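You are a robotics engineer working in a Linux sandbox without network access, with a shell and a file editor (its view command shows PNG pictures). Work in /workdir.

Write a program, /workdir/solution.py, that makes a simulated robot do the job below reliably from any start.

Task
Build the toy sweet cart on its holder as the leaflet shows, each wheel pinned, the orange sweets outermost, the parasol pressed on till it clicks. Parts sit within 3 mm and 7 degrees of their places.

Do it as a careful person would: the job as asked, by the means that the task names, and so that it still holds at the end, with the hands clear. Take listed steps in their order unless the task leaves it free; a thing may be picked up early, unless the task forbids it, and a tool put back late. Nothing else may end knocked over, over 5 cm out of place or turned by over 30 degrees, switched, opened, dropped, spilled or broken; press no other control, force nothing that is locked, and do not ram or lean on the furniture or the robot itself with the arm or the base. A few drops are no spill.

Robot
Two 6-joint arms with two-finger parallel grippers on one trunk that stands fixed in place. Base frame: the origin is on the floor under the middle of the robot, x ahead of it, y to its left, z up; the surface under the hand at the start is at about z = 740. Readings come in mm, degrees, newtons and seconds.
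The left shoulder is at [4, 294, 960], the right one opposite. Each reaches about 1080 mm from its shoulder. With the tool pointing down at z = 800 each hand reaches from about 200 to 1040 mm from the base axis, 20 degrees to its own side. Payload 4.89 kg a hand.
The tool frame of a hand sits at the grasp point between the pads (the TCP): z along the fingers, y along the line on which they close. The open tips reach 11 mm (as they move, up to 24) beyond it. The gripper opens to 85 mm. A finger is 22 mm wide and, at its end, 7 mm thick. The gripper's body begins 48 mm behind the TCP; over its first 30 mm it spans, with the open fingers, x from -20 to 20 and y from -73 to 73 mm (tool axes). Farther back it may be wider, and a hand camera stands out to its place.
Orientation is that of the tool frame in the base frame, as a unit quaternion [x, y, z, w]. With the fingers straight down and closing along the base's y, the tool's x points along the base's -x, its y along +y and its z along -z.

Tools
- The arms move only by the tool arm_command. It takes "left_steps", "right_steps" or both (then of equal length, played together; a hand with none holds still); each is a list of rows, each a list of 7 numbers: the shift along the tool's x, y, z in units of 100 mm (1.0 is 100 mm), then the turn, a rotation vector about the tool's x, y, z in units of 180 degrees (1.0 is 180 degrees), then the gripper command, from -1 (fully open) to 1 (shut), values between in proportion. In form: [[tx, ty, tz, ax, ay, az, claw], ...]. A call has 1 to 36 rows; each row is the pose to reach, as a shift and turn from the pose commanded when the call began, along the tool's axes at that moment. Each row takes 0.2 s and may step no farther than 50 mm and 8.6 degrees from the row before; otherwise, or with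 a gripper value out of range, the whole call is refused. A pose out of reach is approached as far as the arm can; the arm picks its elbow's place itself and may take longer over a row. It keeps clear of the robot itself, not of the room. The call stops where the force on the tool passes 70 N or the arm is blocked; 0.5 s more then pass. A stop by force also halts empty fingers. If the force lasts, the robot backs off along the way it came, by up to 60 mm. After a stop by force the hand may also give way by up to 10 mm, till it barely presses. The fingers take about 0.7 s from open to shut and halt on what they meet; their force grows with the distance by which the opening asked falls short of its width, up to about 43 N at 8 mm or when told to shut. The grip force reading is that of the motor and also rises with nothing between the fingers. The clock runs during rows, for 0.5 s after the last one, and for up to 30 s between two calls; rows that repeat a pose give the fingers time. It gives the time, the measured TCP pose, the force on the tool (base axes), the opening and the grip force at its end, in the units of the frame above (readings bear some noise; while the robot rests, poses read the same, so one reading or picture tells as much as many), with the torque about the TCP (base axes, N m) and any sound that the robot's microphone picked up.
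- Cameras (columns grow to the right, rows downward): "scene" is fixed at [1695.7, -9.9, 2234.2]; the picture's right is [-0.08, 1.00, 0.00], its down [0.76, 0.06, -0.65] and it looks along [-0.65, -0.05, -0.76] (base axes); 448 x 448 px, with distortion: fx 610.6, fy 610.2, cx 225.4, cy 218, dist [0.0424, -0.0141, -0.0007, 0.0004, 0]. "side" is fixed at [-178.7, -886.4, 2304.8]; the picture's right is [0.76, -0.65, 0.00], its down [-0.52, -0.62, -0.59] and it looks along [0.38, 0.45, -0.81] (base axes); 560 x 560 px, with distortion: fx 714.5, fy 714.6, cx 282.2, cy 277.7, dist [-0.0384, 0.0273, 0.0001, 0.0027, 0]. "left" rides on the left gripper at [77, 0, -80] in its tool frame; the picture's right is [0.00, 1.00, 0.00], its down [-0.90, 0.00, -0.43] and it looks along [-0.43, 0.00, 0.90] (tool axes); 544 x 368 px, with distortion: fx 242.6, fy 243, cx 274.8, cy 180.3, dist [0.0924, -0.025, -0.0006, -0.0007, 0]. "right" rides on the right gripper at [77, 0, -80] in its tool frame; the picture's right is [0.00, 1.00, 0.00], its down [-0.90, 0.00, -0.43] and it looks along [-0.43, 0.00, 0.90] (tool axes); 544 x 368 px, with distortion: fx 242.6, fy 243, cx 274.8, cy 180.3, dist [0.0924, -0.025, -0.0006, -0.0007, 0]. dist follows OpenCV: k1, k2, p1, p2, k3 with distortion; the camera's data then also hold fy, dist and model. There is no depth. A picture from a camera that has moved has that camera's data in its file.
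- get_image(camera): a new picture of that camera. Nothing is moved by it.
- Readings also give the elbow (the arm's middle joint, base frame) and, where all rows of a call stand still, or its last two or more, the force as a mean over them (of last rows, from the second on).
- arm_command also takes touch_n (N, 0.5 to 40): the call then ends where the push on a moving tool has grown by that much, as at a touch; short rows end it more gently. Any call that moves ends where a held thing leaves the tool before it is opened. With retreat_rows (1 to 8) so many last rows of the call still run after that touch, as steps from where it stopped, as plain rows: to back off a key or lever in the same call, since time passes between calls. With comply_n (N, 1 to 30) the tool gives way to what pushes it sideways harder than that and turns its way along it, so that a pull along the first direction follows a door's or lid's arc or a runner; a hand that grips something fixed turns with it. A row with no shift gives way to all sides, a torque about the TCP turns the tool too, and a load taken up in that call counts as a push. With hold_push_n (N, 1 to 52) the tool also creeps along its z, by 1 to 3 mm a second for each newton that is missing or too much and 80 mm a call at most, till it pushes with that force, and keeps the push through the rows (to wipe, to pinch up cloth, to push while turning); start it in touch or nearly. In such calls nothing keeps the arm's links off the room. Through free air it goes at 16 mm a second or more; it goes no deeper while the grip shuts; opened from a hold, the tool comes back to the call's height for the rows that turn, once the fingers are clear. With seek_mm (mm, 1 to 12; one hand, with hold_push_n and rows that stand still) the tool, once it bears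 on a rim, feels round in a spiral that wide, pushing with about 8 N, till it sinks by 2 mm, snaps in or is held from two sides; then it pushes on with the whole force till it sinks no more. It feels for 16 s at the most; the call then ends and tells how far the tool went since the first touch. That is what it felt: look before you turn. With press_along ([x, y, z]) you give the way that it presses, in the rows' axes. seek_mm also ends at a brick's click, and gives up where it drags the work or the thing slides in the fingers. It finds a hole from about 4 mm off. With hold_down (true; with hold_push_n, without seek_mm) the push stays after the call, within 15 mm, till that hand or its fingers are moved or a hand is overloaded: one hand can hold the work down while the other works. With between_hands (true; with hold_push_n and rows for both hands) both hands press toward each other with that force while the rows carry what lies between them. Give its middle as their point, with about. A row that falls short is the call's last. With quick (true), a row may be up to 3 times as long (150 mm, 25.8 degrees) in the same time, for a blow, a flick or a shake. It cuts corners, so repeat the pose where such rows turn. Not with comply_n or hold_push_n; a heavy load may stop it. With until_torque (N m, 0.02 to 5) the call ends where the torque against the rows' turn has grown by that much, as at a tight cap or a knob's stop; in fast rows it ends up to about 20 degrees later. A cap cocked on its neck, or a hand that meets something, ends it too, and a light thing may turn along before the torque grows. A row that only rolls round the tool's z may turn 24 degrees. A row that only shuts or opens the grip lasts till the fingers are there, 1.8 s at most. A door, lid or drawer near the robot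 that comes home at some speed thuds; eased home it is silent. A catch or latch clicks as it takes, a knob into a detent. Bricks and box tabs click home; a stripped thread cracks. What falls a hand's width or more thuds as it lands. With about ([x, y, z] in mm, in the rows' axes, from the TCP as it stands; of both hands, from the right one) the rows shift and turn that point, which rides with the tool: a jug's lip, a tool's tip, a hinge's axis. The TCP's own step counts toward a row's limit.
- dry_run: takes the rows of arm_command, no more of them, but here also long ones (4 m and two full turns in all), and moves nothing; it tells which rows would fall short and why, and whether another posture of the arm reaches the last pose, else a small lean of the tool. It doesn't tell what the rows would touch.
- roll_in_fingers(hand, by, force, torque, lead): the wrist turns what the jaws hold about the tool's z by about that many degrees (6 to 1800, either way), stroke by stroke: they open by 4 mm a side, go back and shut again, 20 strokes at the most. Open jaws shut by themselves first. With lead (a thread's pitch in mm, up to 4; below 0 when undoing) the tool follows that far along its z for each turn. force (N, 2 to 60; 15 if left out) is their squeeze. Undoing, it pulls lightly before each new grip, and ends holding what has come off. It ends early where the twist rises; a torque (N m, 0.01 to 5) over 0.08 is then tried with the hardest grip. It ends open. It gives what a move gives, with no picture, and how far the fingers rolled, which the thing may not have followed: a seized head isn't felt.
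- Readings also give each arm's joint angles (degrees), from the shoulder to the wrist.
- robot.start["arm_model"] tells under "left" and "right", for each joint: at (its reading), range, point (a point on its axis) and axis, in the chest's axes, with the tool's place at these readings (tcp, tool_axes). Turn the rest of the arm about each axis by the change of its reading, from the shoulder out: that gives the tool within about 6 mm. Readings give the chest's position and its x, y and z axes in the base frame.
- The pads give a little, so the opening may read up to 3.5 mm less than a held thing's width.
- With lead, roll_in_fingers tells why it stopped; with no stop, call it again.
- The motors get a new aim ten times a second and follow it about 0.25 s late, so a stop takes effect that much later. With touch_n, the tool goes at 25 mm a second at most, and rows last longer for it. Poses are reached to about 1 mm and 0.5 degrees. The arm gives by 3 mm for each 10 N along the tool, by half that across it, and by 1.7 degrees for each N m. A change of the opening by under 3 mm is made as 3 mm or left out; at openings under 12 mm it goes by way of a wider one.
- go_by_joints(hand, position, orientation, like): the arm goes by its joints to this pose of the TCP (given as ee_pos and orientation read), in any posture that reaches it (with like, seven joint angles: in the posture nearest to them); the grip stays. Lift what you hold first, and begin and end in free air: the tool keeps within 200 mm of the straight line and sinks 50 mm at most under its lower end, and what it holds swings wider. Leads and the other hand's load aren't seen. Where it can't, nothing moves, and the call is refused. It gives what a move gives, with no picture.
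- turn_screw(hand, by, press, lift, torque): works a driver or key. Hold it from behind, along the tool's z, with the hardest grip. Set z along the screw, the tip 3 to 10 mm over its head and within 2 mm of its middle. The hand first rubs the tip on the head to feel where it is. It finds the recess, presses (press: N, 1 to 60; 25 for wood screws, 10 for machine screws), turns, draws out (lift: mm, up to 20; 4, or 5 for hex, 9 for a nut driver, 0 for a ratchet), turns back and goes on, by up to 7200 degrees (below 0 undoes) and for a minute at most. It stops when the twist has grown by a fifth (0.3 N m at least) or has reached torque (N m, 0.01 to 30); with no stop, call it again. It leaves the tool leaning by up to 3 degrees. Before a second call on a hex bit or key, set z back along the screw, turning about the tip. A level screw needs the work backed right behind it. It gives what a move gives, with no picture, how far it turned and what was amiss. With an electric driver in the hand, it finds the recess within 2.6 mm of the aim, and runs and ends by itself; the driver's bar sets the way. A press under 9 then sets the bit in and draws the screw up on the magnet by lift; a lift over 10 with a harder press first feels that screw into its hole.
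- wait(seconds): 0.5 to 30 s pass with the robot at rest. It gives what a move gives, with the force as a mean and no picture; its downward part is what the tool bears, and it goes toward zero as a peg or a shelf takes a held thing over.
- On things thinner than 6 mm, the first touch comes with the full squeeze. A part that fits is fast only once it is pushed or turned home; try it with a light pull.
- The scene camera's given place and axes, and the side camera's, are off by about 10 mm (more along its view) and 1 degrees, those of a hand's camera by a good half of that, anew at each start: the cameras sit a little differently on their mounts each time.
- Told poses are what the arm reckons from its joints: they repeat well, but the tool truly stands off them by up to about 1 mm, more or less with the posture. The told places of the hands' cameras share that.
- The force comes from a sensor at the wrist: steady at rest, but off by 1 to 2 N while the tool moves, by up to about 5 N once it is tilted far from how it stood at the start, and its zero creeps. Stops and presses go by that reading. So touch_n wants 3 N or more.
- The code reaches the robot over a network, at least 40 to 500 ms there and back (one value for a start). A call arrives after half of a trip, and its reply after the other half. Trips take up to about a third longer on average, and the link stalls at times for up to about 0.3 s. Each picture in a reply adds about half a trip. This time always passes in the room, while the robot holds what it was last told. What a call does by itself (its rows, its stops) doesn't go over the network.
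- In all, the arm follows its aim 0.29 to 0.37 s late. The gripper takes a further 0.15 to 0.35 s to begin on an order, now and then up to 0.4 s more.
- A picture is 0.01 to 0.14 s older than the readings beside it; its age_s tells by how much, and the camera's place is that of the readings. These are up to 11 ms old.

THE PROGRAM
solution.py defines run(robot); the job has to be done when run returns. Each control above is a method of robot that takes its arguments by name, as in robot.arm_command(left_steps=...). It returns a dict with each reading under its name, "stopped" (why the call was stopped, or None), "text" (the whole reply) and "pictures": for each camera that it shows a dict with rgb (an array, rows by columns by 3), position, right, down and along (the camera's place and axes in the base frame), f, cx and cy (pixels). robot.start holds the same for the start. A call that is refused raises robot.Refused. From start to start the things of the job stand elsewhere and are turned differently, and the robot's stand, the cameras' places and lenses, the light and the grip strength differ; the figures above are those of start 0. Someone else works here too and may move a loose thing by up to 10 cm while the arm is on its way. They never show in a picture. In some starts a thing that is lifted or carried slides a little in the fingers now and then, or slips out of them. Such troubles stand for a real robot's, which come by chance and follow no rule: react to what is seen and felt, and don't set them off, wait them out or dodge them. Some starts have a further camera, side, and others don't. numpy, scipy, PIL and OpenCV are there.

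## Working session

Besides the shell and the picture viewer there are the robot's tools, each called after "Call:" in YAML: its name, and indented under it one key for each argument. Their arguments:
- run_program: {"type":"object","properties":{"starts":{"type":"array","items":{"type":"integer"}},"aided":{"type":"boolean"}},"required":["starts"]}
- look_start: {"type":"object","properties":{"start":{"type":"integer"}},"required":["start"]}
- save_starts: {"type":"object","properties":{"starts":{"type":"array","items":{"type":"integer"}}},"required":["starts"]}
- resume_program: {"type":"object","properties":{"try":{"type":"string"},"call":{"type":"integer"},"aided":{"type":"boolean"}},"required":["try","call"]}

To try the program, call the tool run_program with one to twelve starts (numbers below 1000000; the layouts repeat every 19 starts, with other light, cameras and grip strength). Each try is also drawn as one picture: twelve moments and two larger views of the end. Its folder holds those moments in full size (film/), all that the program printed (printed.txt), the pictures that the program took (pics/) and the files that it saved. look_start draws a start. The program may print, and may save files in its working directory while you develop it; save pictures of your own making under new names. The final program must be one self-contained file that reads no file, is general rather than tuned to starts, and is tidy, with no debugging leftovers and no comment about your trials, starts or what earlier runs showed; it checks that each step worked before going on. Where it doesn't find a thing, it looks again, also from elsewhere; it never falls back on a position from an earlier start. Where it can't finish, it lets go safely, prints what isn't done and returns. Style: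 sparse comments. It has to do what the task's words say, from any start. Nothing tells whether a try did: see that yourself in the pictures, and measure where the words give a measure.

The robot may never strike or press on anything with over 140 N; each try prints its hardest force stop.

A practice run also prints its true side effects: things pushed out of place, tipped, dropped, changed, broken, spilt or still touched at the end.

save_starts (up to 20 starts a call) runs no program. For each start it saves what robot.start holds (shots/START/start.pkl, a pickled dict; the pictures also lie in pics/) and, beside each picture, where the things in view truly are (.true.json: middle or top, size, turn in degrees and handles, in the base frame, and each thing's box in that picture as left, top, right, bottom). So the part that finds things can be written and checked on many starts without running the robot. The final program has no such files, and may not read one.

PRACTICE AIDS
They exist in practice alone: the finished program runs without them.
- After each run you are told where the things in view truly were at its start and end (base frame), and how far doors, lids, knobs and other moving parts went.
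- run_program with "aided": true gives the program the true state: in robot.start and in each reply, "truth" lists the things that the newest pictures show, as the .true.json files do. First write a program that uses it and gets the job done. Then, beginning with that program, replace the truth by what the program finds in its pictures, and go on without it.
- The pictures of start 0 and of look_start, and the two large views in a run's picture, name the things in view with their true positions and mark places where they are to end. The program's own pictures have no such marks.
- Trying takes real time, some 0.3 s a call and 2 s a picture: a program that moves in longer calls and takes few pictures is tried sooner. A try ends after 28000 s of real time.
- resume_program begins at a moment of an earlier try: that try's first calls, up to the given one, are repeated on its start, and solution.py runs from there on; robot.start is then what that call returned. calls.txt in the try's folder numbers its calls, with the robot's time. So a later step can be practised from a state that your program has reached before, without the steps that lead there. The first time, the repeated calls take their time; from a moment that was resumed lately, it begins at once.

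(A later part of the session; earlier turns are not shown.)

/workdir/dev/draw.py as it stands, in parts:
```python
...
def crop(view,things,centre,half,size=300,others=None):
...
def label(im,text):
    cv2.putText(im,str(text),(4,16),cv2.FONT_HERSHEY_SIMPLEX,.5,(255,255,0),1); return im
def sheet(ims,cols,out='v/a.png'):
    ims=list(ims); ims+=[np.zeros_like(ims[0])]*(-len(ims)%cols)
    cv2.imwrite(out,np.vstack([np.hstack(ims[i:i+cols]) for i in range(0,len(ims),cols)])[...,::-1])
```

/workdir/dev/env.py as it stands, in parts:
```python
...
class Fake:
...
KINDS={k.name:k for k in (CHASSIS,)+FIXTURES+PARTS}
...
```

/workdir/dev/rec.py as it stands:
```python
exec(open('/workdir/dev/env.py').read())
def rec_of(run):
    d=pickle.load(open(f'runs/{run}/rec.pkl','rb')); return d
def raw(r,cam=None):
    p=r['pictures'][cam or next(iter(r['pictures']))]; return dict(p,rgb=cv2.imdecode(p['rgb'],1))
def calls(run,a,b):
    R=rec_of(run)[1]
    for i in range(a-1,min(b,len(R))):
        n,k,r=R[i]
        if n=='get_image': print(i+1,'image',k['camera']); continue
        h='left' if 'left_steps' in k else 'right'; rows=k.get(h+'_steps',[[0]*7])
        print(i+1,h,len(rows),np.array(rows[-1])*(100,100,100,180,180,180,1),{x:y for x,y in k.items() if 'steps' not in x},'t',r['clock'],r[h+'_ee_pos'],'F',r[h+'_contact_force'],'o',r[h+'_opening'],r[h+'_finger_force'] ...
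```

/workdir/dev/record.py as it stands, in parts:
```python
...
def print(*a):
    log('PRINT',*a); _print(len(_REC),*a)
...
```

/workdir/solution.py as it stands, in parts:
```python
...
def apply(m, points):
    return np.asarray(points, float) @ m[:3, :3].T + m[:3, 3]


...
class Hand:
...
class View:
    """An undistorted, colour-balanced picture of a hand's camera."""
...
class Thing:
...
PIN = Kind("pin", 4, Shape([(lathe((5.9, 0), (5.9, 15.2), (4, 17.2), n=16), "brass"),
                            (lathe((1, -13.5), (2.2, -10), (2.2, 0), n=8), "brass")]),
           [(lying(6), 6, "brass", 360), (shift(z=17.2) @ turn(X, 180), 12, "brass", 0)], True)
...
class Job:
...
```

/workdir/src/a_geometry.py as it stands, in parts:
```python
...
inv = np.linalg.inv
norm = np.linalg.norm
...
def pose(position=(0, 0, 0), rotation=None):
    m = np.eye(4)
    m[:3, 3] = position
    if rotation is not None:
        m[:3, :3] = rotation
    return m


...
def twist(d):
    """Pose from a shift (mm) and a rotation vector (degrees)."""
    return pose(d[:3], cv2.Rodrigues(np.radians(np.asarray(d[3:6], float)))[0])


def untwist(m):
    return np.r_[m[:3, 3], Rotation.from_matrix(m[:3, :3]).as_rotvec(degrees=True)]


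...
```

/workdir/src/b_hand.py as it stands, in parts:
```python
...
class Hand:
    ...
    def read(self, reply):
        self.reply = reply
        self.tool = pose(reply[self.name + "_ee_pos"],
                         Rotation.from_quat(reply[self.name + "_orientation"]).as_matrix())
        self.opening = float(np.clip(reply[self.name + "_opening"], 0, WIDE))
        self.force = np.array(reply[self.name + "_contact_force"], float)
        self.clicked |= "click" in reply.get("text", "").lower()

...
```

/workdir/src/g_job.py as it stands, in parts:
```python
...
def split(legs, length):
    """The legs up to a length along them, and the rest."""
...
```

```bash
cd /workdir; cat runs/008_start2/calls.txt | sed -n 366,376p | cut -c1-300; python3 - <<'E'
exec(open('/workdir/dev/rec.py').read())
S,R=rec_of('008_start2')
print(R[370][2]['text'])
ims=[]
for i,(n,k,r) in enumerate(R):
    if n=='get_image' and 364<i+1<385: ims.append(label(raw(r)['rgb'].copy(),i+1))
sheet(ims[:6],2)
print([ (i+1,[l for l in r['text'].split('\n') if l.startswith('heard')]) for i,(n,k,r) in enumerate(R) if 'heard' in r.get('text','')])
E
```

```text
366 637.3 s arm_command
367 639.2 s arm_command
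368 639.3 s get_image
369 642.7 s arm_command
370 643.8 s arm_command
371 645.0 s arm_command
372 646.7 s arm_command
373 649.5 s arm_command
374 651.3 s arm_command
375 651.3 s get_image
376 654.3 s arm_command
clock: 645.0
left_ee_pos: [822.7, 305.5, 779.8]
left_orientation: [-0.055, 0.998, 0.004, -0.001]
left_contact_force: [0.7, 0.4, 0.3]
left_mean force: [0.36, 0.32, 0.48]
left_ft_torque: [-0.08, 0.1, 0.03]
left_opening: 0.0
left_finger_force: 35.5
left_joint angles: [-1.3, 50.5, 0.0, 71.5, 121.9, 90.5, 5.0]
left_elbow: [388.1, 421.0, 1229.9]
right_ee_pos: [348.7, -578.2, 1092.0]
right_orientation: [0.002, 1.0, -0.002, 0.002]
right_contact_force: [-0.4, 0.3, 0.3]
right_mean force: [-0.21, 0.16, 0.48]
right_ft_torque: [-0.03, -0.05, -0.01]
right_opening: 20.4
right_finger_force: 0.0
right_joint angles: [-52.8, -26.9, 0.0, 117.7, 91.0, 89.9, -52.5]
right_elbow: [-50.9, -263.0, 1339.2]
left joints allow a turn about the tool's z of: [180.0, -170.0]
chest position: [0.0, -0.1, 959.8]
chest axes: [[1.0, 0.0, 0.0], [0.0, 1.0, 0.0], [0.0, 0.0, 1.0]]
heard: crash
stopped in row 1 (left hand): the held thing left the tool; the commanded pose is now the measured one
[(371, ['heard: crash'])]
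```

View /workdir/v/a.png

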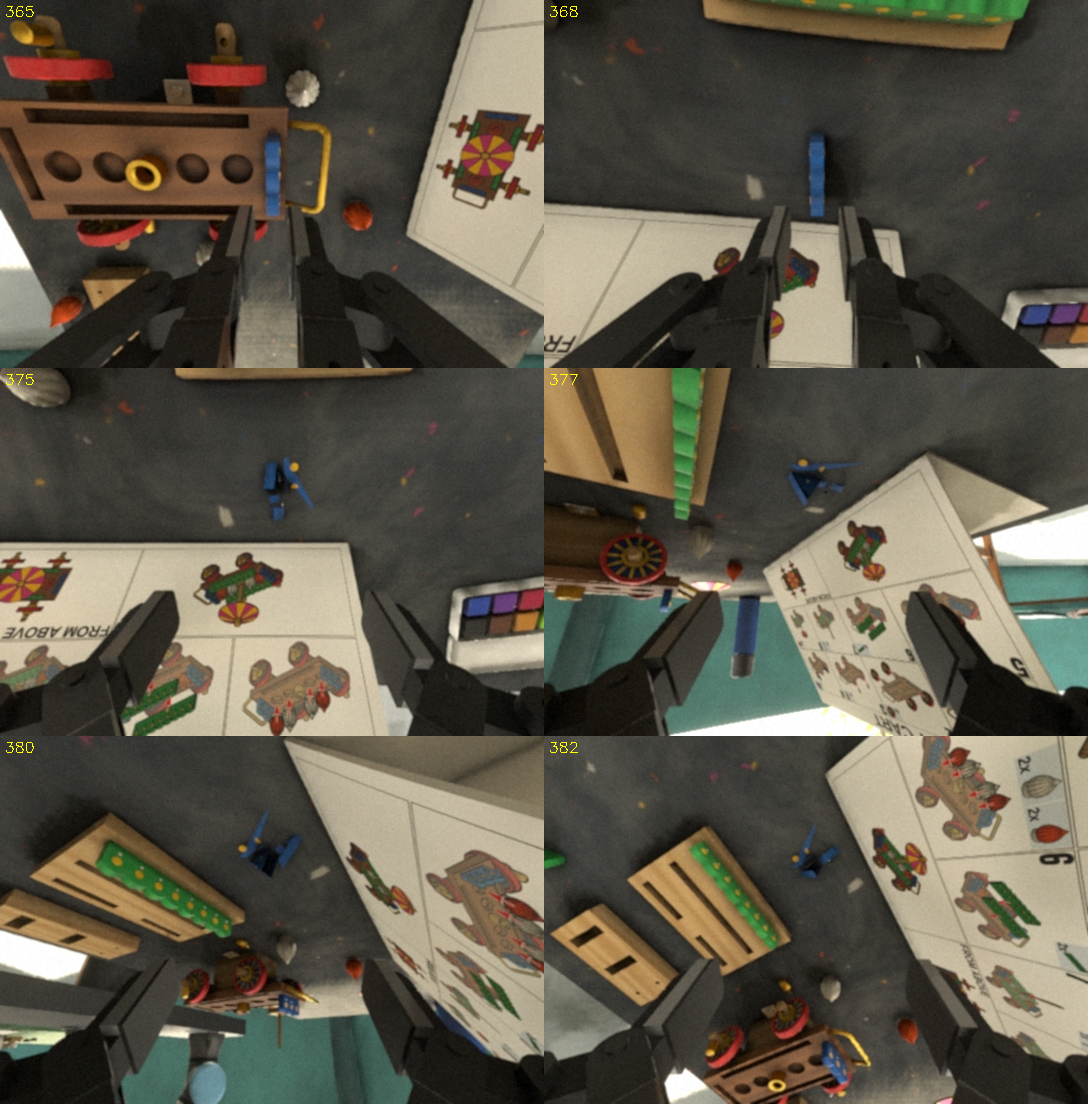

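```bash
cd /workdir; python3 - <<'E'
exec(open('/workdir/dev/rec.py').read())
calls('008_start2',272,280)
def T(r,h): return pose(r[h+'_ee_pos'],Rotation.from_quat(r[h+'_orientation']).as_matrix())
for run in ['008_start2','008_start12','008_start9']:
    S,R=rec_of(run); last=S; rows=[]
    for i,(n,k,r) in enumerate(R):
        if n=='get_image': continue
        h='left' if 'left_steps' in k else 'right'; a=np.array(k[h+'_steps'][-1][:6])*(100,100,100,180,180,180)
        d=untwist(inv(T(last,h))@T(r,h))
        if not r['stopped'] and norm(a[3:])<100: rows.append((i+1,norm(a[:3]),'touch_n' in k,*a,*untwist(inv(twist(a))@twist(d))))
        last=r
    rows=np.array(rows)
    for lo,hi in ((-1,0),(0,.5),(.5,1),(1,3),(3,30),(30,999)):
        m=(rows[:,1]>lo)&(rows[:,1]<=hi); print(run,lo,hi,m.sum(),'rms',np.sqrt((rows[m,9:]**2).mean(0)),'mean',rows[m,9:].mean(0))
    if run=='008_start12':
        for x in rows[(rows[:,1]>0)&(rows[:,1]<3)][:25]: print(int(x[0]),x[3:9],x[9:])
E
```

```text
272 left 8 [  1.87  -0.17 -84.91  -0.    -0.    -0.     0.34] {} t 488.9 [442.0, 88.1, 914.5] F [0.3, 0.7, -0.1] o 28.4 0.2  []
273 left 20 [  0.91  39.72  13.49   7.05 -38.78 150.58   0.34] {} t 493.6 [402.0, 85.6, 901.1] F [0.0, 1.1, 0.3] o 28.4 0.0  []
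274 left 17 [ 13.31 -29.99  -5.44 -22.12  16.47 117.76   0.34] {} t 497.7 [371.1, 83.9, 889.5] F [-0.9, 1.2, 0.7] o 28.4 0.1  []
275 left 7 [-66.6   -0.42  54.6    0.14   0.03   0.3    0.34] {} t 499.9 [373.0, 83.7, 803.2] F [-1.0, 1.5, 0.6] o 28.4 0.1  []
276 image left
277 left 8 [ 0.1   0.06 61.61  0.33 -0.07 -0.51  0.34] {'touch_n': 7} t 502.3 [402.0, 83.4, 781.1] F [-0.5, 1.1, 0.9] o 28.4 0.1  []
278 left 3 [ 0.03  0.9  25.09  0.39  0.02 -0.5   0.34] {'touch_n': 5} t 503.2 [402.0, 83.5, 781.1] F [-0.6, 1.1, 0.8] o 28.4 0.1  []
279 left 2 [0. 0. 0. 0. 0. 0. 1.] {} t 504.7 [402.0, 83.5, 781.1] F [-0.6, 1.2, 0.8] o 0.0 32.3  []
280 left 2 [0.   0.   0.   0.   0.   0.   0.62] {} t 506.2 [402.0, 83.5, 781.1] F [-0.9, 1.2, 1.0] o 16.0 0.0  []
008_start2 -1 0 27 rms [0.38 0.08 0.25 0.07 0.13 0.12] mean [ 0.1   0.02  0.05 -0.01 -0.    0.04]
008_start2 0 0.5 12 rms [0.29 0.42 0.32 0.21 0.17 0.17] mean [-0.01 -0.03 -0.03 -0.02 -0.05  0.03]
008_start2 0.5 1 25 rms [0.41 0.4  0.44 0.19 0.21 0.15] mean [ 0.01 -0.09  0.08 -0.02  0.02  0.01]
008_start2 1 3 14 rms [0.36 0.37 0.5  0.17 0.22 0.15] mean [ 0.04  0.07 -0.11 -0.   -0.04 -0.  ]
008_start2 3 30 27 rms [0.52 0.43 6.63 0.21 0.17 0.21] mean [ 0.09 -0.05 -1.74  0.04  0.01 -0.  ]
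008_start2 30 999 172 rms [0.43 0.56 2.65 0.16 0.16 0.17] mean [-0.02  0.02 -0.32  0.    0.01 -0.01]
008_start12 -1 0 41 rms [0.2  0.09 0.37 0.09 0.14 0.09] mean [ 0.05 -0.02  0.06  0.01  0.01 -0.02]
008_start12 0 0.5 18 rms [0.35 0.48 0.27 0.21 0.2  0.21] mean [-0.07  0.14 -0.07  0.03 -0.04  0.  ]
008_start12 0.5 1 58 rms [0.45 0.35 0.38 0.2  0.22 0.13] mean [-0.01  0.02 -0.03  0.    0.02  0.01]
008_start12 1 3 25 rms [0.3  0.33 0.4  0.17 0.14 0.12] mean [ 0.02  0.12 -0.01  0.01  0.02  0.03]
008_start12 3 30 50 rms [0.82 0.28 2.49 0.16 0.16 0.18] mean [-0.07 -0.07 -0.48  0.02 -0.    0.01]
008_start12 30 999 174 rms [0.58 0.45 0.69 0.16 0.16 0.15] mean [ 0.01 -0.07  0.12 -0.01 -0.01  0.01]
60 [-0.24 -0.31  0.41  0.18 -0.2  -0.25] [-0.46  0.38  0.31  0.05 -0.24 -0.15]
77 [-0.29 -0.36  0.15  0.12 -0.01 -0.21] [ 0.34  0.43 -0.12  0.06 -0.02 -0.12]
86 [ 0.04  0.98  0.15 -0.01  0.84  0.03] [-0.11  0.42  0.25  0.24  0.24  0.1 ]
88 [ 0.21 -0.47 -0.16 -0.02 -0.13  0.05] [-0.12  0.47 -0.02  0.06  0.13 -0.21]
90 [ 0.23 -0.49 -0.08 -0.01 -0.37  0.01] [ 0.52 -0.02 -0.12 -0.41 -0.29  0.39]
92 [-0.63  0.19  0.22  0.14  0.26 -0.32] [ 0.46 -0.09 -0.07  0.2  -0.34 -0.11]
94 [-0.58  0.09  0.19 -0.07  0.34  0.16] [-1.57 -0.08 -0.07  0.12  0.41  0.02]
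105 [-0.03 -0.98  0.49  0.14 -0.15 -0.02] [ 0.33 -0.12  0.42 -0.14  0.15  0.02]
114 [ 0.54  0.93  0.36  0.07  0.24 -0.15] [ 0.19 -0.23 -0.03  0.19 -0.24 -0.29]
116 [-0.1   0.38 -0.19 -0.08  0.18  0.18] [-0.54  0.62 -0.1  -0.2  -0.16  0.34]
118 [ 0.44 -0.54  0.17  0.1   0.3  -0.23] [-0.06 -0.36  0.21  0.22  0.43 -0.12]
121 [-0.52 -0.09 -0.08  0.    0.    0.  ] [-0.13 -0.01 -0.67  0.   -0.16  0.  ]
123 [-0.54 -0.11 -0.03  0.    0.    0.  ] [0.45 0.11 0.21 0.08 0.08 0.02]
125 [-0.52 -0.11 -0.06  0.    0.    0.  ] [0.26 0.11 0.38 0.   0.   0.  ]
135 [ 0.    0.5   0.8   0.04  0.04 -0.22] [ 0.01  0.38  0.31 -0.01 -0.19  0.23]
143 [-0.32  0.8   0.43 -0.04  0.3   0.07] [ 0.2   0.4   0.51  0.21  0.39 -0.12]
145 [-0.03 -0.38 -0.31 -0.01 -0.42  0.02] [ 0.12  0.48  0.58 -0.25 -0.25  0.42]
147 [-0.11 -0.42 -0.43  0.2   0.24 -0.43] [-0.25 -0.29 -1.17 -0.11 -0.25  0.03]
149 [ 0.15  0.2   0.84 -0.05  0.26  0.1 ] [ 0.29  0.1   0.59  0.22  0.42 -0.14]
151 [-0.04 -0.18 -0.53 -0.04 -0.49  0.09] [-0.16 -0.02 -0.45 -0.14 -0.2  -0.04]
162 [ 0.13 -0.62  0.48  0.1   0.15 -0.01] [ 0.82 -0.31 -0.15  0.2   0.24  0.06]
170 [-0.38  0.39 -0.2   0.14  0.27 -0.29] [ 0.01  0.31  0.25 -0.38  0.12  0.23]
172 [ 0.14 -0.6   0.07  0.13 -0.25 -0.26] [ 0.35  0.    0.06  0.38 -0.14 -0.12]
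174 [-0.24  0.32 -0.45 -0.11  0.22  0.22] [-0.13  0.07 -0.39 -0.08 -0.06 -0.1 ]
176 [ 0.3  -0.27 -0.03  0.03 -0.28 -0.06] [-0.3   0.27 -0.19 -0.03  0.28  0.06]
008_start9 -1 0 39 rms [0.28 0.18 0.52 0.1  0.08 0.07] mean [0.06 0.02 0.11 0.02 0.01 0.01]
008_start9 0 0.5 23 rms [0.3  0.43 0.5  0.19 0.18 0.19] mean [ 0.06  0.1   0.01 -0.05 -0.02 -0.02]
008_start9 0.5 1 52 rms [0.38 0.4  0.43 0.15 0.19 0.15] mean [-0.02 -0.05  0.12  0.   -0.04 -0.  ]
008_start9 1 3 32 rms [0.34 0.34 0.43 0.2  0.21 0.14] mean [-0.06 -0.1  -0.08  0.06  0.05  0.03]
008_start9 3 30 51 rms [0.63 0.39 2.84 0.18 0.15 0.17] mean [ 0.05  0.01 -0.97 -0.   -0.02 -0.01]
008_start9 30 999 165 rms [3.13 0.56 7.43 0.16 0.17 0.16] mean [-0.33  0.    0.72 -0.   -0.    0.01]
```

```bash
cd /workdir; python3 - <<'E'
exec(open('/workdir/dev/rec.py').read())
S,R=rec_of('008_start2')
print(R[276][2]['text'].split('right_ee_pos')[0], R[276][2]['text'].split('chest axes')[1]); print({k:v for k,v in R[276][2].items() if k not in('text','pictures')}.keys())
import collections
cnt=collections.Counter()
def T(r,h): return pose(r[h+'_ee_pos'],Rotation.from_quat(r[h+'_orientation']).as_matrix())
import re
for run in ['008_start2','008_start12','008_start9','008_start17']:
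    S,R=rec_of(run); C={h:T(S,h) for h in('left','right')}; E=[]
    for i,(n,k,r) in enumerate(R):
        if n=='get_image': continue
        for l in r['text'].split('chest axes')[1].split('\n')[1:]: cnt[re.sub(r'[\d.]+','N',l).replace('left','H').replace('right','H')]+=1
        if 'short' in r['text']: print(run,i+1,r['text'].split('chest axes')[1].split('\n')[1:], [r[h+'_ee_pos'] for h in C], [r[h+'_joint angles'] for h in C])
        h='left' if 'left_steps' in k else 'right'; a=np.array(k[h+'_steps'][-1][:6])*(100,100,100,180,180,180)
        new=C[h]@twist(a); M=T(r,h)
        if r['stopped'] and 'line' in r['stopped']:
            d=new[:3,3]-C[h][:3,3]; t=(M[:3,3]-C[h][:3,3])@d/(d@d); new=C[h]@twist(a*t)
        e=untwist(inv(new)@M)
        if norm(e[:3])>3: print('reset',run,i+1,e); new=M
        else: E.append((i+1,*(M[:3,3]-new[:3,3]),*e[3:]))
        C[h]=new
    E=np.array(E); print(run,'rms',np.sqrt((E[:,1:]**2).mean(0)),'mean',E[:,1:].mean(0))
    if run=='008_start12': print(E[45:75])
for k,v in cnt.items(): print(v,k)
E
```

```text
clock: 502.3
left_ee_pos: [402.0, 83.4, 781.1]
left_orientation: [0.899, -0.014, 0.438, 0.005]
left_contact_force: [-0.5, 1.1, 0.9]
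left_ft_torque: [-0.14, 0.11, -0.09]
left_opening: 28.4
left_finger_force: 0.1
left_joint angles: [43.9, 46.8, 0.0, 139.6, 229.7, 122.1, -150.8]
left_elbow: [278.1, 199.9, 1251.0]
left hand out of reach, approached as far as the arm can: row 5 (row 5: the arm would meet the robot's body; short by 8.0 mm and 0.0 degrees)
 : [[1.0, 0.0, 0.0], [0.0, 1.0, 0.0], [0.0, 0.0, 1.0]]
dict_keys(['stopped', 'clock', 'left_ee_pos', 'left_orientation', 'left_contact_force', 'left_ft_torque', 'left_opening', 'left_finger_force', 'left_joint angles', 'left_elbow', 'left hand out of reach, approached as far as the arm can', 'right_ee_pos', 'right_orientation', 'right_contact_force', 'right_ft_torque', 'right_opening', 'right_finger_force', 'right_joint angles', 'right_elbow', "left joints allow a turn about the tool's z of", 'chest position', 'chest axes'])
reset 008_start2 83 [ 0.26 -2.31 -2.82 -0.16 -0.12  0.16]
reset 008_start2 129 [ 0.04  2.57 -3.62  0.18  0.08  0.21]
reset 008_start2 151 [-3.38 -0.31  0.33 -0.2  -0.26  0.02]
reset 008_start2 156 [ 1.99 -1.84  1.65  0.3  -0.25 -0.32]
008_start2 277 [] [[402.0, 83.4, 781.1], [348.8, -578.1, 1092.0]] [[43.9, 46.8, 0.0, 139.6, 229.7, 122.1, -150.8], [-52.7, -26.9, 0.0, 117.7, 91.0, 89.9, -52.5]]
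reset 008_start2 277 [  0.79   0.2  -24.41  -0.12  -0.15   0.61]
008_start2 278 [] [[402.0, 83.5, 781.1], [348.8, -578.1, 1092.0]] [[43.9, 46.8, 0.0, 139.6, 229.7, 122.1, -150.8], [-52.7, -26.9, 0.0, 117.7, 91.0, 89.9, -52.5]]
reset 008_start2 278 [ -0.01  -1.17 -25.08  -0.39  -0.02   0.5 ]
008_start2 292 [] [[403.6, 81.7, 780.0], [348.8, -578.1, 1092.0]] [[44.2, 46.8, 0.0, 139.0, 228.6, 122.8, -149.5], [-52.7, -26.9, 0.0, 117.7, 91.0, 89.9, -52.5]]
reset 008_start2 292 [  0.1    1.54 -22.49   0.3    0.25  -0.63]
008_start2 293 [] [[403.5, 81.8, 780.1], [348.8, -578.1, 1092.0]] [[44.2, 46.8, 0.0, 139.0, 228.6, 122.8, -149.5], [-52.7, -26.9, 0.0, 117.7, 91.0, 89.9, -52.5]]
reset 008_start2 293 [ -0.09   0.63 -23.36   0.4   -0.    -0.6 ]
reset 008_start2 366 [ 1.68  2.17 -1.79 -0.33 -0.36 -0.11]
reset 008_start2 401 [-0.33 -2.88 -1.91 -0.43 -0.23  0.18]
008_start2 rms [0.58 0.73 0.76 0.18 0.18 0.18] mean [-0.04  0.03  0.01 -0.03  0.02 -0.01]
reset 008_start12 126 [-5.18  0.41 -0.2   0.3  -0.54  0.02]
reset 008_start12 128 [ 4.78  0.08  1.83 -0.08  0.24 -0.02]
reset 008_start12 187 [-3.28 -0.12 -0.6   0.04 -0.02  0.22]
reset 008_start12 208 [ 0.65 -0.6   5.86 -0.6  -0.11  0.07]
reset 008_start12 250 [ 0.56  2.37  1.85 -0.31 -0.22  0.1 ]
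reset 008_start12 276 [ 1.87 -0.99  2.41  0.12 -0.24 -0.18]
reset 008_start12 525 [-7.75  2.17 -1.39  0.42  0.55  0.51]
reset 008_start12 575 [ -0.41   0.78 -17.11  -0.49   0.08  -0.04]
008_start12 rms [0.55 0.82 0.77 0.18 0.21 0.19] mean [-0.13 -0.43 -0.28  0.   -0.02  0.08]
[[ 76.     0.36  -0.17   0.18  -0.1    0.13   0.07]
 [ 77.     0.27  -0.66   0.44  -0.04   0.1   -0.05]
 [ 78.     0.27  -0.56   0.64  -0.04   0.1   -0.05]
 [ 79.    -0.11  -0.36  -0.15  -0.04   0.1   -0.05]
 [ 80.    -0.22  -0.11  -0.04  -0.04  -0.18  -0.02]
 [ 81.     0.11  -0.31   0.5    0.04   0.11  -0.13]
 [ 82.    -0.03   0.35  -0.18   0.15   0.3   -0.14]
 [ 84.    -0.43   0.02   0.23  -0.05  -0.22  -0.17]
 [ 86.    -0.01   0.03  -0.04   0.19   0.02  -0.07]
 [ 88.     0.46  -0.1   -0.08   0.25   0.15  -0.28]
 [ 90.     0.44   0.32   0.25  -0.17  -0.15   0.11]
 [ 92.     0.35   0.71   0.51   0.03  -0.49   0.  ]
 [ 94.     0.26  -0.75  -0.08   0.15  -0.08   0.02]
 [ 95.    -0.16   0.01  -1.43   0.18  -0.24  -0.14]
 [ 96.    -0.06  -0.49  -0.73   0.18  -0.24  -0.14]
 [ 97.    -0.11  -0.12  -0.99   0.08  -0.18  -0.08]
 [ 99.    -0.14   0.79  -0.7    0.18  -0.24  -0.14]
 [100.     0.18   0.3   -0.79  -0.1    0.32  -0.02]
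 [101.     0.01   0.74  -0.72  -0.26  -0.01  -0.42]
 [102.     0.08   0.3   -0.93  -0.29  -0.21  -0.16]
 [104.    -0.24  -0.44  -0.6   -0.33  -0.07  -0.13]
 [105.     0.25  -0.45  -0.85  -0.48   0.08  -0.11]
 [106.     0.25  -0.45  -0.85  -0.48   0.08  -0.11]
 [107.    -0.08   1.    -0.69  -0.48   0.08  -0.11]
 [108.     0.49   0.72  -0.6    0.32   0.22  -0.31]
 [109.     0.76   0.53  -1.28   0.23  -0.4   -0.06]
 [110.     0.38  -0.09  -1.12   0.3   -0.37   0.09]
 [112.    -0.15   0.3   -0.82   0.02  -0.17  -0.01]
 [114.    -0.38   0.46  -0.72   0.21  -0.4   -0.3 ]
 [116.     0.24  -0.08  -0.85   0.01  -0.57   0.04]]
008_start9 70 [] [[349.4, 579.0, 1088.5], [494.3, 243.9, 802.5]] [[-53.0, -26.5, 0.0, 117.9, 91.2, 89.6, -53.1], [61.1, 59.3, 0.0, 69.2, 136.2, 143.0, -99.6]]
reset 008_start9 70 [-39.7    0.37  94.25  -0.16   0.04   0.19]
reset 008_start9 132 [ 1.75  1.56  2.23 -0.26 -0.01  0.08]
reset 008_start9 193 [-2.07  4.55  4.44  0.55 -0.13  0.34]
reset 008_start9 232 [ 2.17  0.53 -5.06 -0.35 -0.02 -0.  ]
reset 008_start9 236 [-3.01  0.44  5.   -0.   -0.15 -0.  ]
reset 008_start9 306 [-3.6   0.19 -2.53  0.05  0.08  0.49]
reset 008_start9 308 [-1.65 -2.58 -0.13  0.1   0.13  0.21]
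reset 008_start9 332 [-3.79 -0.62 -3.33  0.07  0.05 -0.29]
reset 008_start9 455 [-1.83 -2.09  2.86  0.03  0.21  0.2 ]
reset 008_start9 486 [-0.89  1.08 -5.29 -0.11  0.11  0.19]
reset 008_start9 488 [-0.6  -0.13 -5.21 -0.   -0.11 -0.  ]
reset 008_start9 490 [ 0.52  0.23 10.5   0.   -0.   -0.  ]
reset 008_start9 564 [  0.77  -0.14 -16.99  -0.31   0.2   -0.33]
008_start9 rms [0.7  0.77 0.86 0.2  0.21 0.17] mean [-0.32 -0.16 -0.03  0.01 -0.01  0.01]
reset 008_start17 99 [-2.97  1.54 -1.58 -0.08 -0.24 -0.55]
reset 008_start17 128 [-3.02  0.44  0.48 -0.25 -0.01  0.58]
reset 008_start17 144 [ 1.75  2.51 -3.79  0.45 -0.1   0.04]
008_start17 rms [0.61 0.48 0.75 0.27 0.21 0.17] mean [-0.25 -0.06 -0.22 -0.12 -0.1   0.03]
73 stopped in row N (H hand): the force on the tool changed by as much as was asked; the commanded pose now lies on the row's line, as far along as the tool got
1 heard: crash
1 stopped in row N (H hand): the held thing H the tool; the commanded pose is now the measured one
2 heard: snap
```

```bash
cd /workdir; cat > dev/record.py <<'E'
import pickle as _pk, traceback as _tb, time as _time
np.set_printoptions(suppress=True, precision=2, linewidth=200)
_LOG=[]; _REC=[]; _SNAP={}; _JOB=[]
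def log(*a):
    _LOG.append('%d '%len(_REC)+' '.join(str(x) for x in a).replace('np.float64','').replace('array',''))
def _pack(r):
    r=dict(r)
    r['pictures']={k:dict(p,rgb=cv2.imencode('.png',p['rgb'])[1]) for k,p in r.get('pictures',{}).items()}
    return r
def _state():
    j=_JOB[0]; seats=sum(j.steps,[])
    return dict(things=[(t.kind.name,t.place.copy(),None if t.seat is None else seats.index(t.seat)) for t in j.things],
      hands={h.name:dict(mount=h.mount,balance=h.balance,opening=h.opening,calibrated=h.calibrated,claw=h.claw,
        held=j.things.index(h.held) if h.held in j.things else None,gripped=h.gripped,load=None if h.load is None else h.load.place) for h in j.hands})
class _Proxy:
    def __init__(s,r): s._r=r; s.start=r.start; s.Refused=r.Refused
    def __getattr__(s,name):
        def call(**k):
            r=getattr(s._r,name)(**k); _REC.append((name,k,_pack(r)))
            if _JOB: _SNAP[len(_REC)]=_state()
            return r
        return call
_init=Job.__init__
def _new(s,*a): _init(s,*a); _JOB.append(s)
Job.__init__=_new
_run=run
_print=print
def print(*a):
    log('PRINT',*a); _print(len(_REC),*a)
def run(robot):
    t=_time.time()
    try: _run(_Proxy(robot))
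    except Exception: print(_tb.format_exc()[-700:])
    finally:
        _pk.dump((_pack(robot.start),_REC),open('rec.pkl','wb')); _pk.dump(_SNAP,open('snap.pkl','wb')); open('log.txt','w').write('\n'.join(_LOG)+'\n')
        _print('real',round(_time.time()-t),'cpu',round(_time.process_time()))
E
cat > dev/replay.py <<'E'
import sys,os,pickle,cv2
run_=sys.argv[1]; os.chdir('/workdir')
src=open(f'runs/{run_}/solution.py').read().split('import pickle as _pk')[0]+open('dev/record.py').read()
S,R=pickle.load(open(f'runs/{run_}/rec.pkl','rb'))
def un(r): return dict(r,pictures={k:dict(p,rgb=cv2.imdecode(p['rgb'],1)) for k,p in r['pictures'].items()})
class Rb:
    class Refused(Exception): pass
    start=un(S); i=0
    def __getattr__(s,name):
        def call(**k):
            n,kk,r=R[Rb.i]; Rb.i+=1; assert n==name,(Rb.i,n,name); return un(r)
        return call
os.makedirs(f'/tmp/rp/{run_}',exist_ok=True); os.chdir(f'/tmp/rp/{run_}')
g={}; exec(src,g); g['run'](Rb()); os.system(f'cp snap.pkl /workdir/runs/{run_}/')
E
export OMP_NUM_THREADS=1 OPENBLAS_NUM_THREADS=1
(python3 dev/replay.py 008_start12 | tail -2; python3 dev/replay.py 008_start17 | tail -2) & (python3 dev/replay.py 008_start9 | tail -2; python3 dev/replay.py 008_start2 | tail -2); wait
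cat >> dev/rec.py <<'E'
class Run:
    def __init__(s,run):
        s.S,s.R=rec_of(run); s.snap=pickle.load(open(f'runs/{run}/snap.pkl','rb')); s.H={k:Hand(Fake(s.S),k) for k in('left','right')}
    def state(s,i):
        st=s.snap[i]; things=[Thing(KINDS[k],p) for k,p,_ in st['things']]
        for t,(_,_,seat) in zip(things,st['things']): t.seat=seat
        for n,d in st['hands'].items():
            h=s.H[n]; h.mount,h.balance,h.opening,h.calibrated,h.gripped=d['mount'],d['balance'],d['opening'],d['calibrated'],d['gripped']
            h.held=None if d['held'] is None else things[d['held']]; h.load=None if h.held is None else Thing(h.held.kind,d['load'])
        return things
    def view(s,i):
        things=s.state(i); n,k,r=s.R[i-1]; return View(raw(r),s.H[k['camera']]),things
    def images(s,a=0,b=99999): return [i+1 for i,(n,k,r) in enumerate(s.R) if n=='get_image' and a<=i+1<=b]
E
python3 - <<'E'
exec(open('/workdir/dev/rec.py').read())
ims=[]
for run,ii in (('008_start12',(198,202,225,259,269,310)),('008_start2',(251-1,313,323))):
    r=Run(run)
    for i in ii:
        v,th=r.view(i); h=v.hand; t=Thing(PIN,v.tool@h.gripped)
        ims.append(label(crop(v,[t],apply(t.place,(0,0,-5)),30,400,others=[]),f'{run[4:]} {i}'))
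sheet(ims,3)
E
```

```text
real 46 cpu 46

real 47 cpu 48

real 31 cpu 31
470 Stopped: no way to fit a short board
real 43 cpu 44Traceback (most recent call last):
  File "<stdin>", line 6, in <module>
  File "<string>", line 24, in view
  File "<string>", line 5, in raw
StopIteration
```

View /workdir/v/a.png

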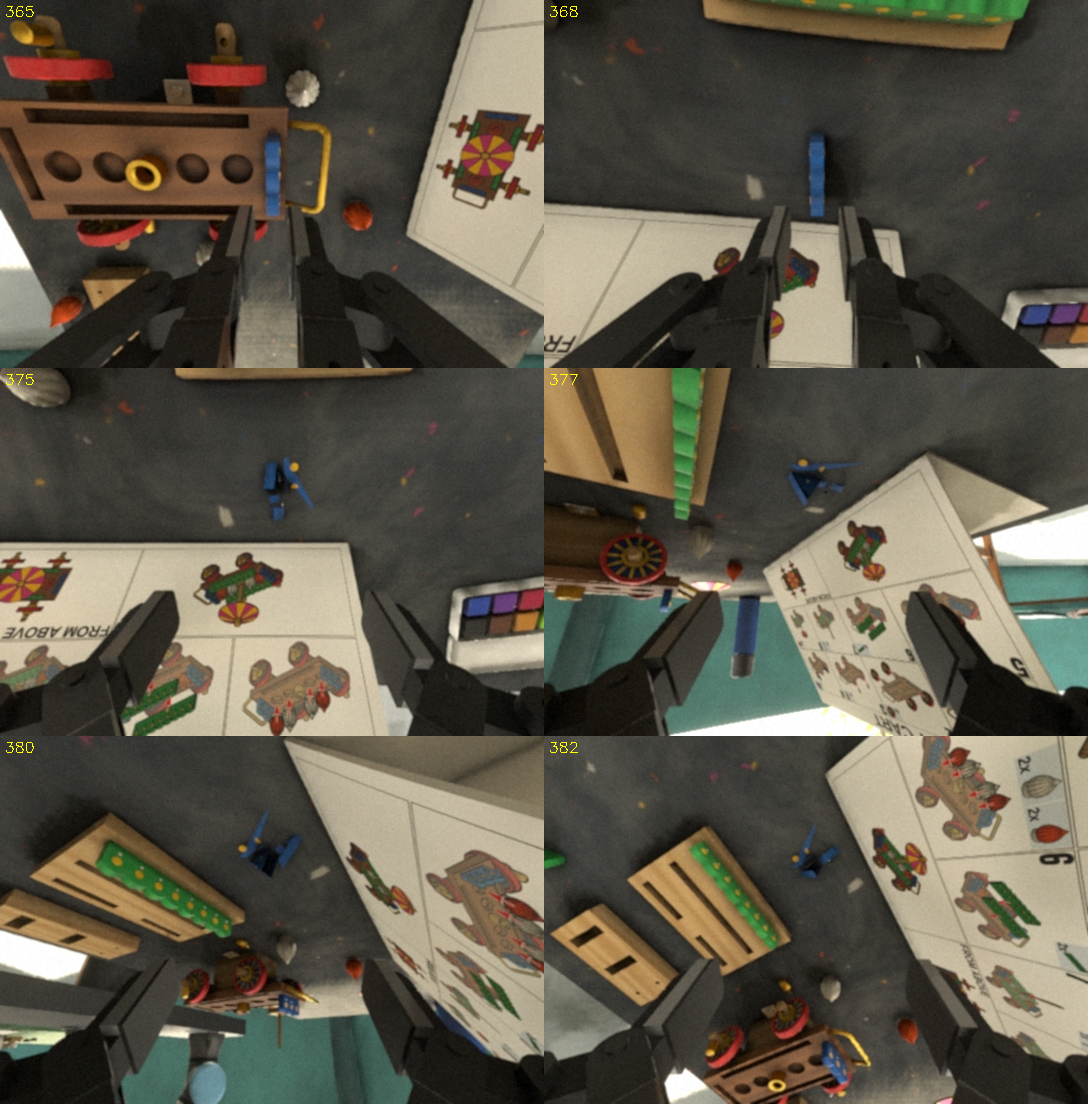

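```bash
cd /workdir; export OMP_NUM_THREADS=1 OPENBLAS_NUM_THREADS=1; python3 - <<'E'
exec(open('/workdir/dev/rec.py').read())
ims=[]
for run,ii in (('008_start12',(198,202,225,259,269,310)),('008_start2',(249,313,323))):
    r=Run(run)
    for i in ii:
        i=r.images(0,i)[-1]
        v,th=r.view(i); h=v.hand; t=Thing(PIN,v.tool@h.gripped)
        ims.append(label(crop(v,[t],apply(t.place,(0,0,-5)),30,400,others=[]),f'{run[4:]} {i}'))
sheet(ims,3)
E
```

```text
(no output)
```

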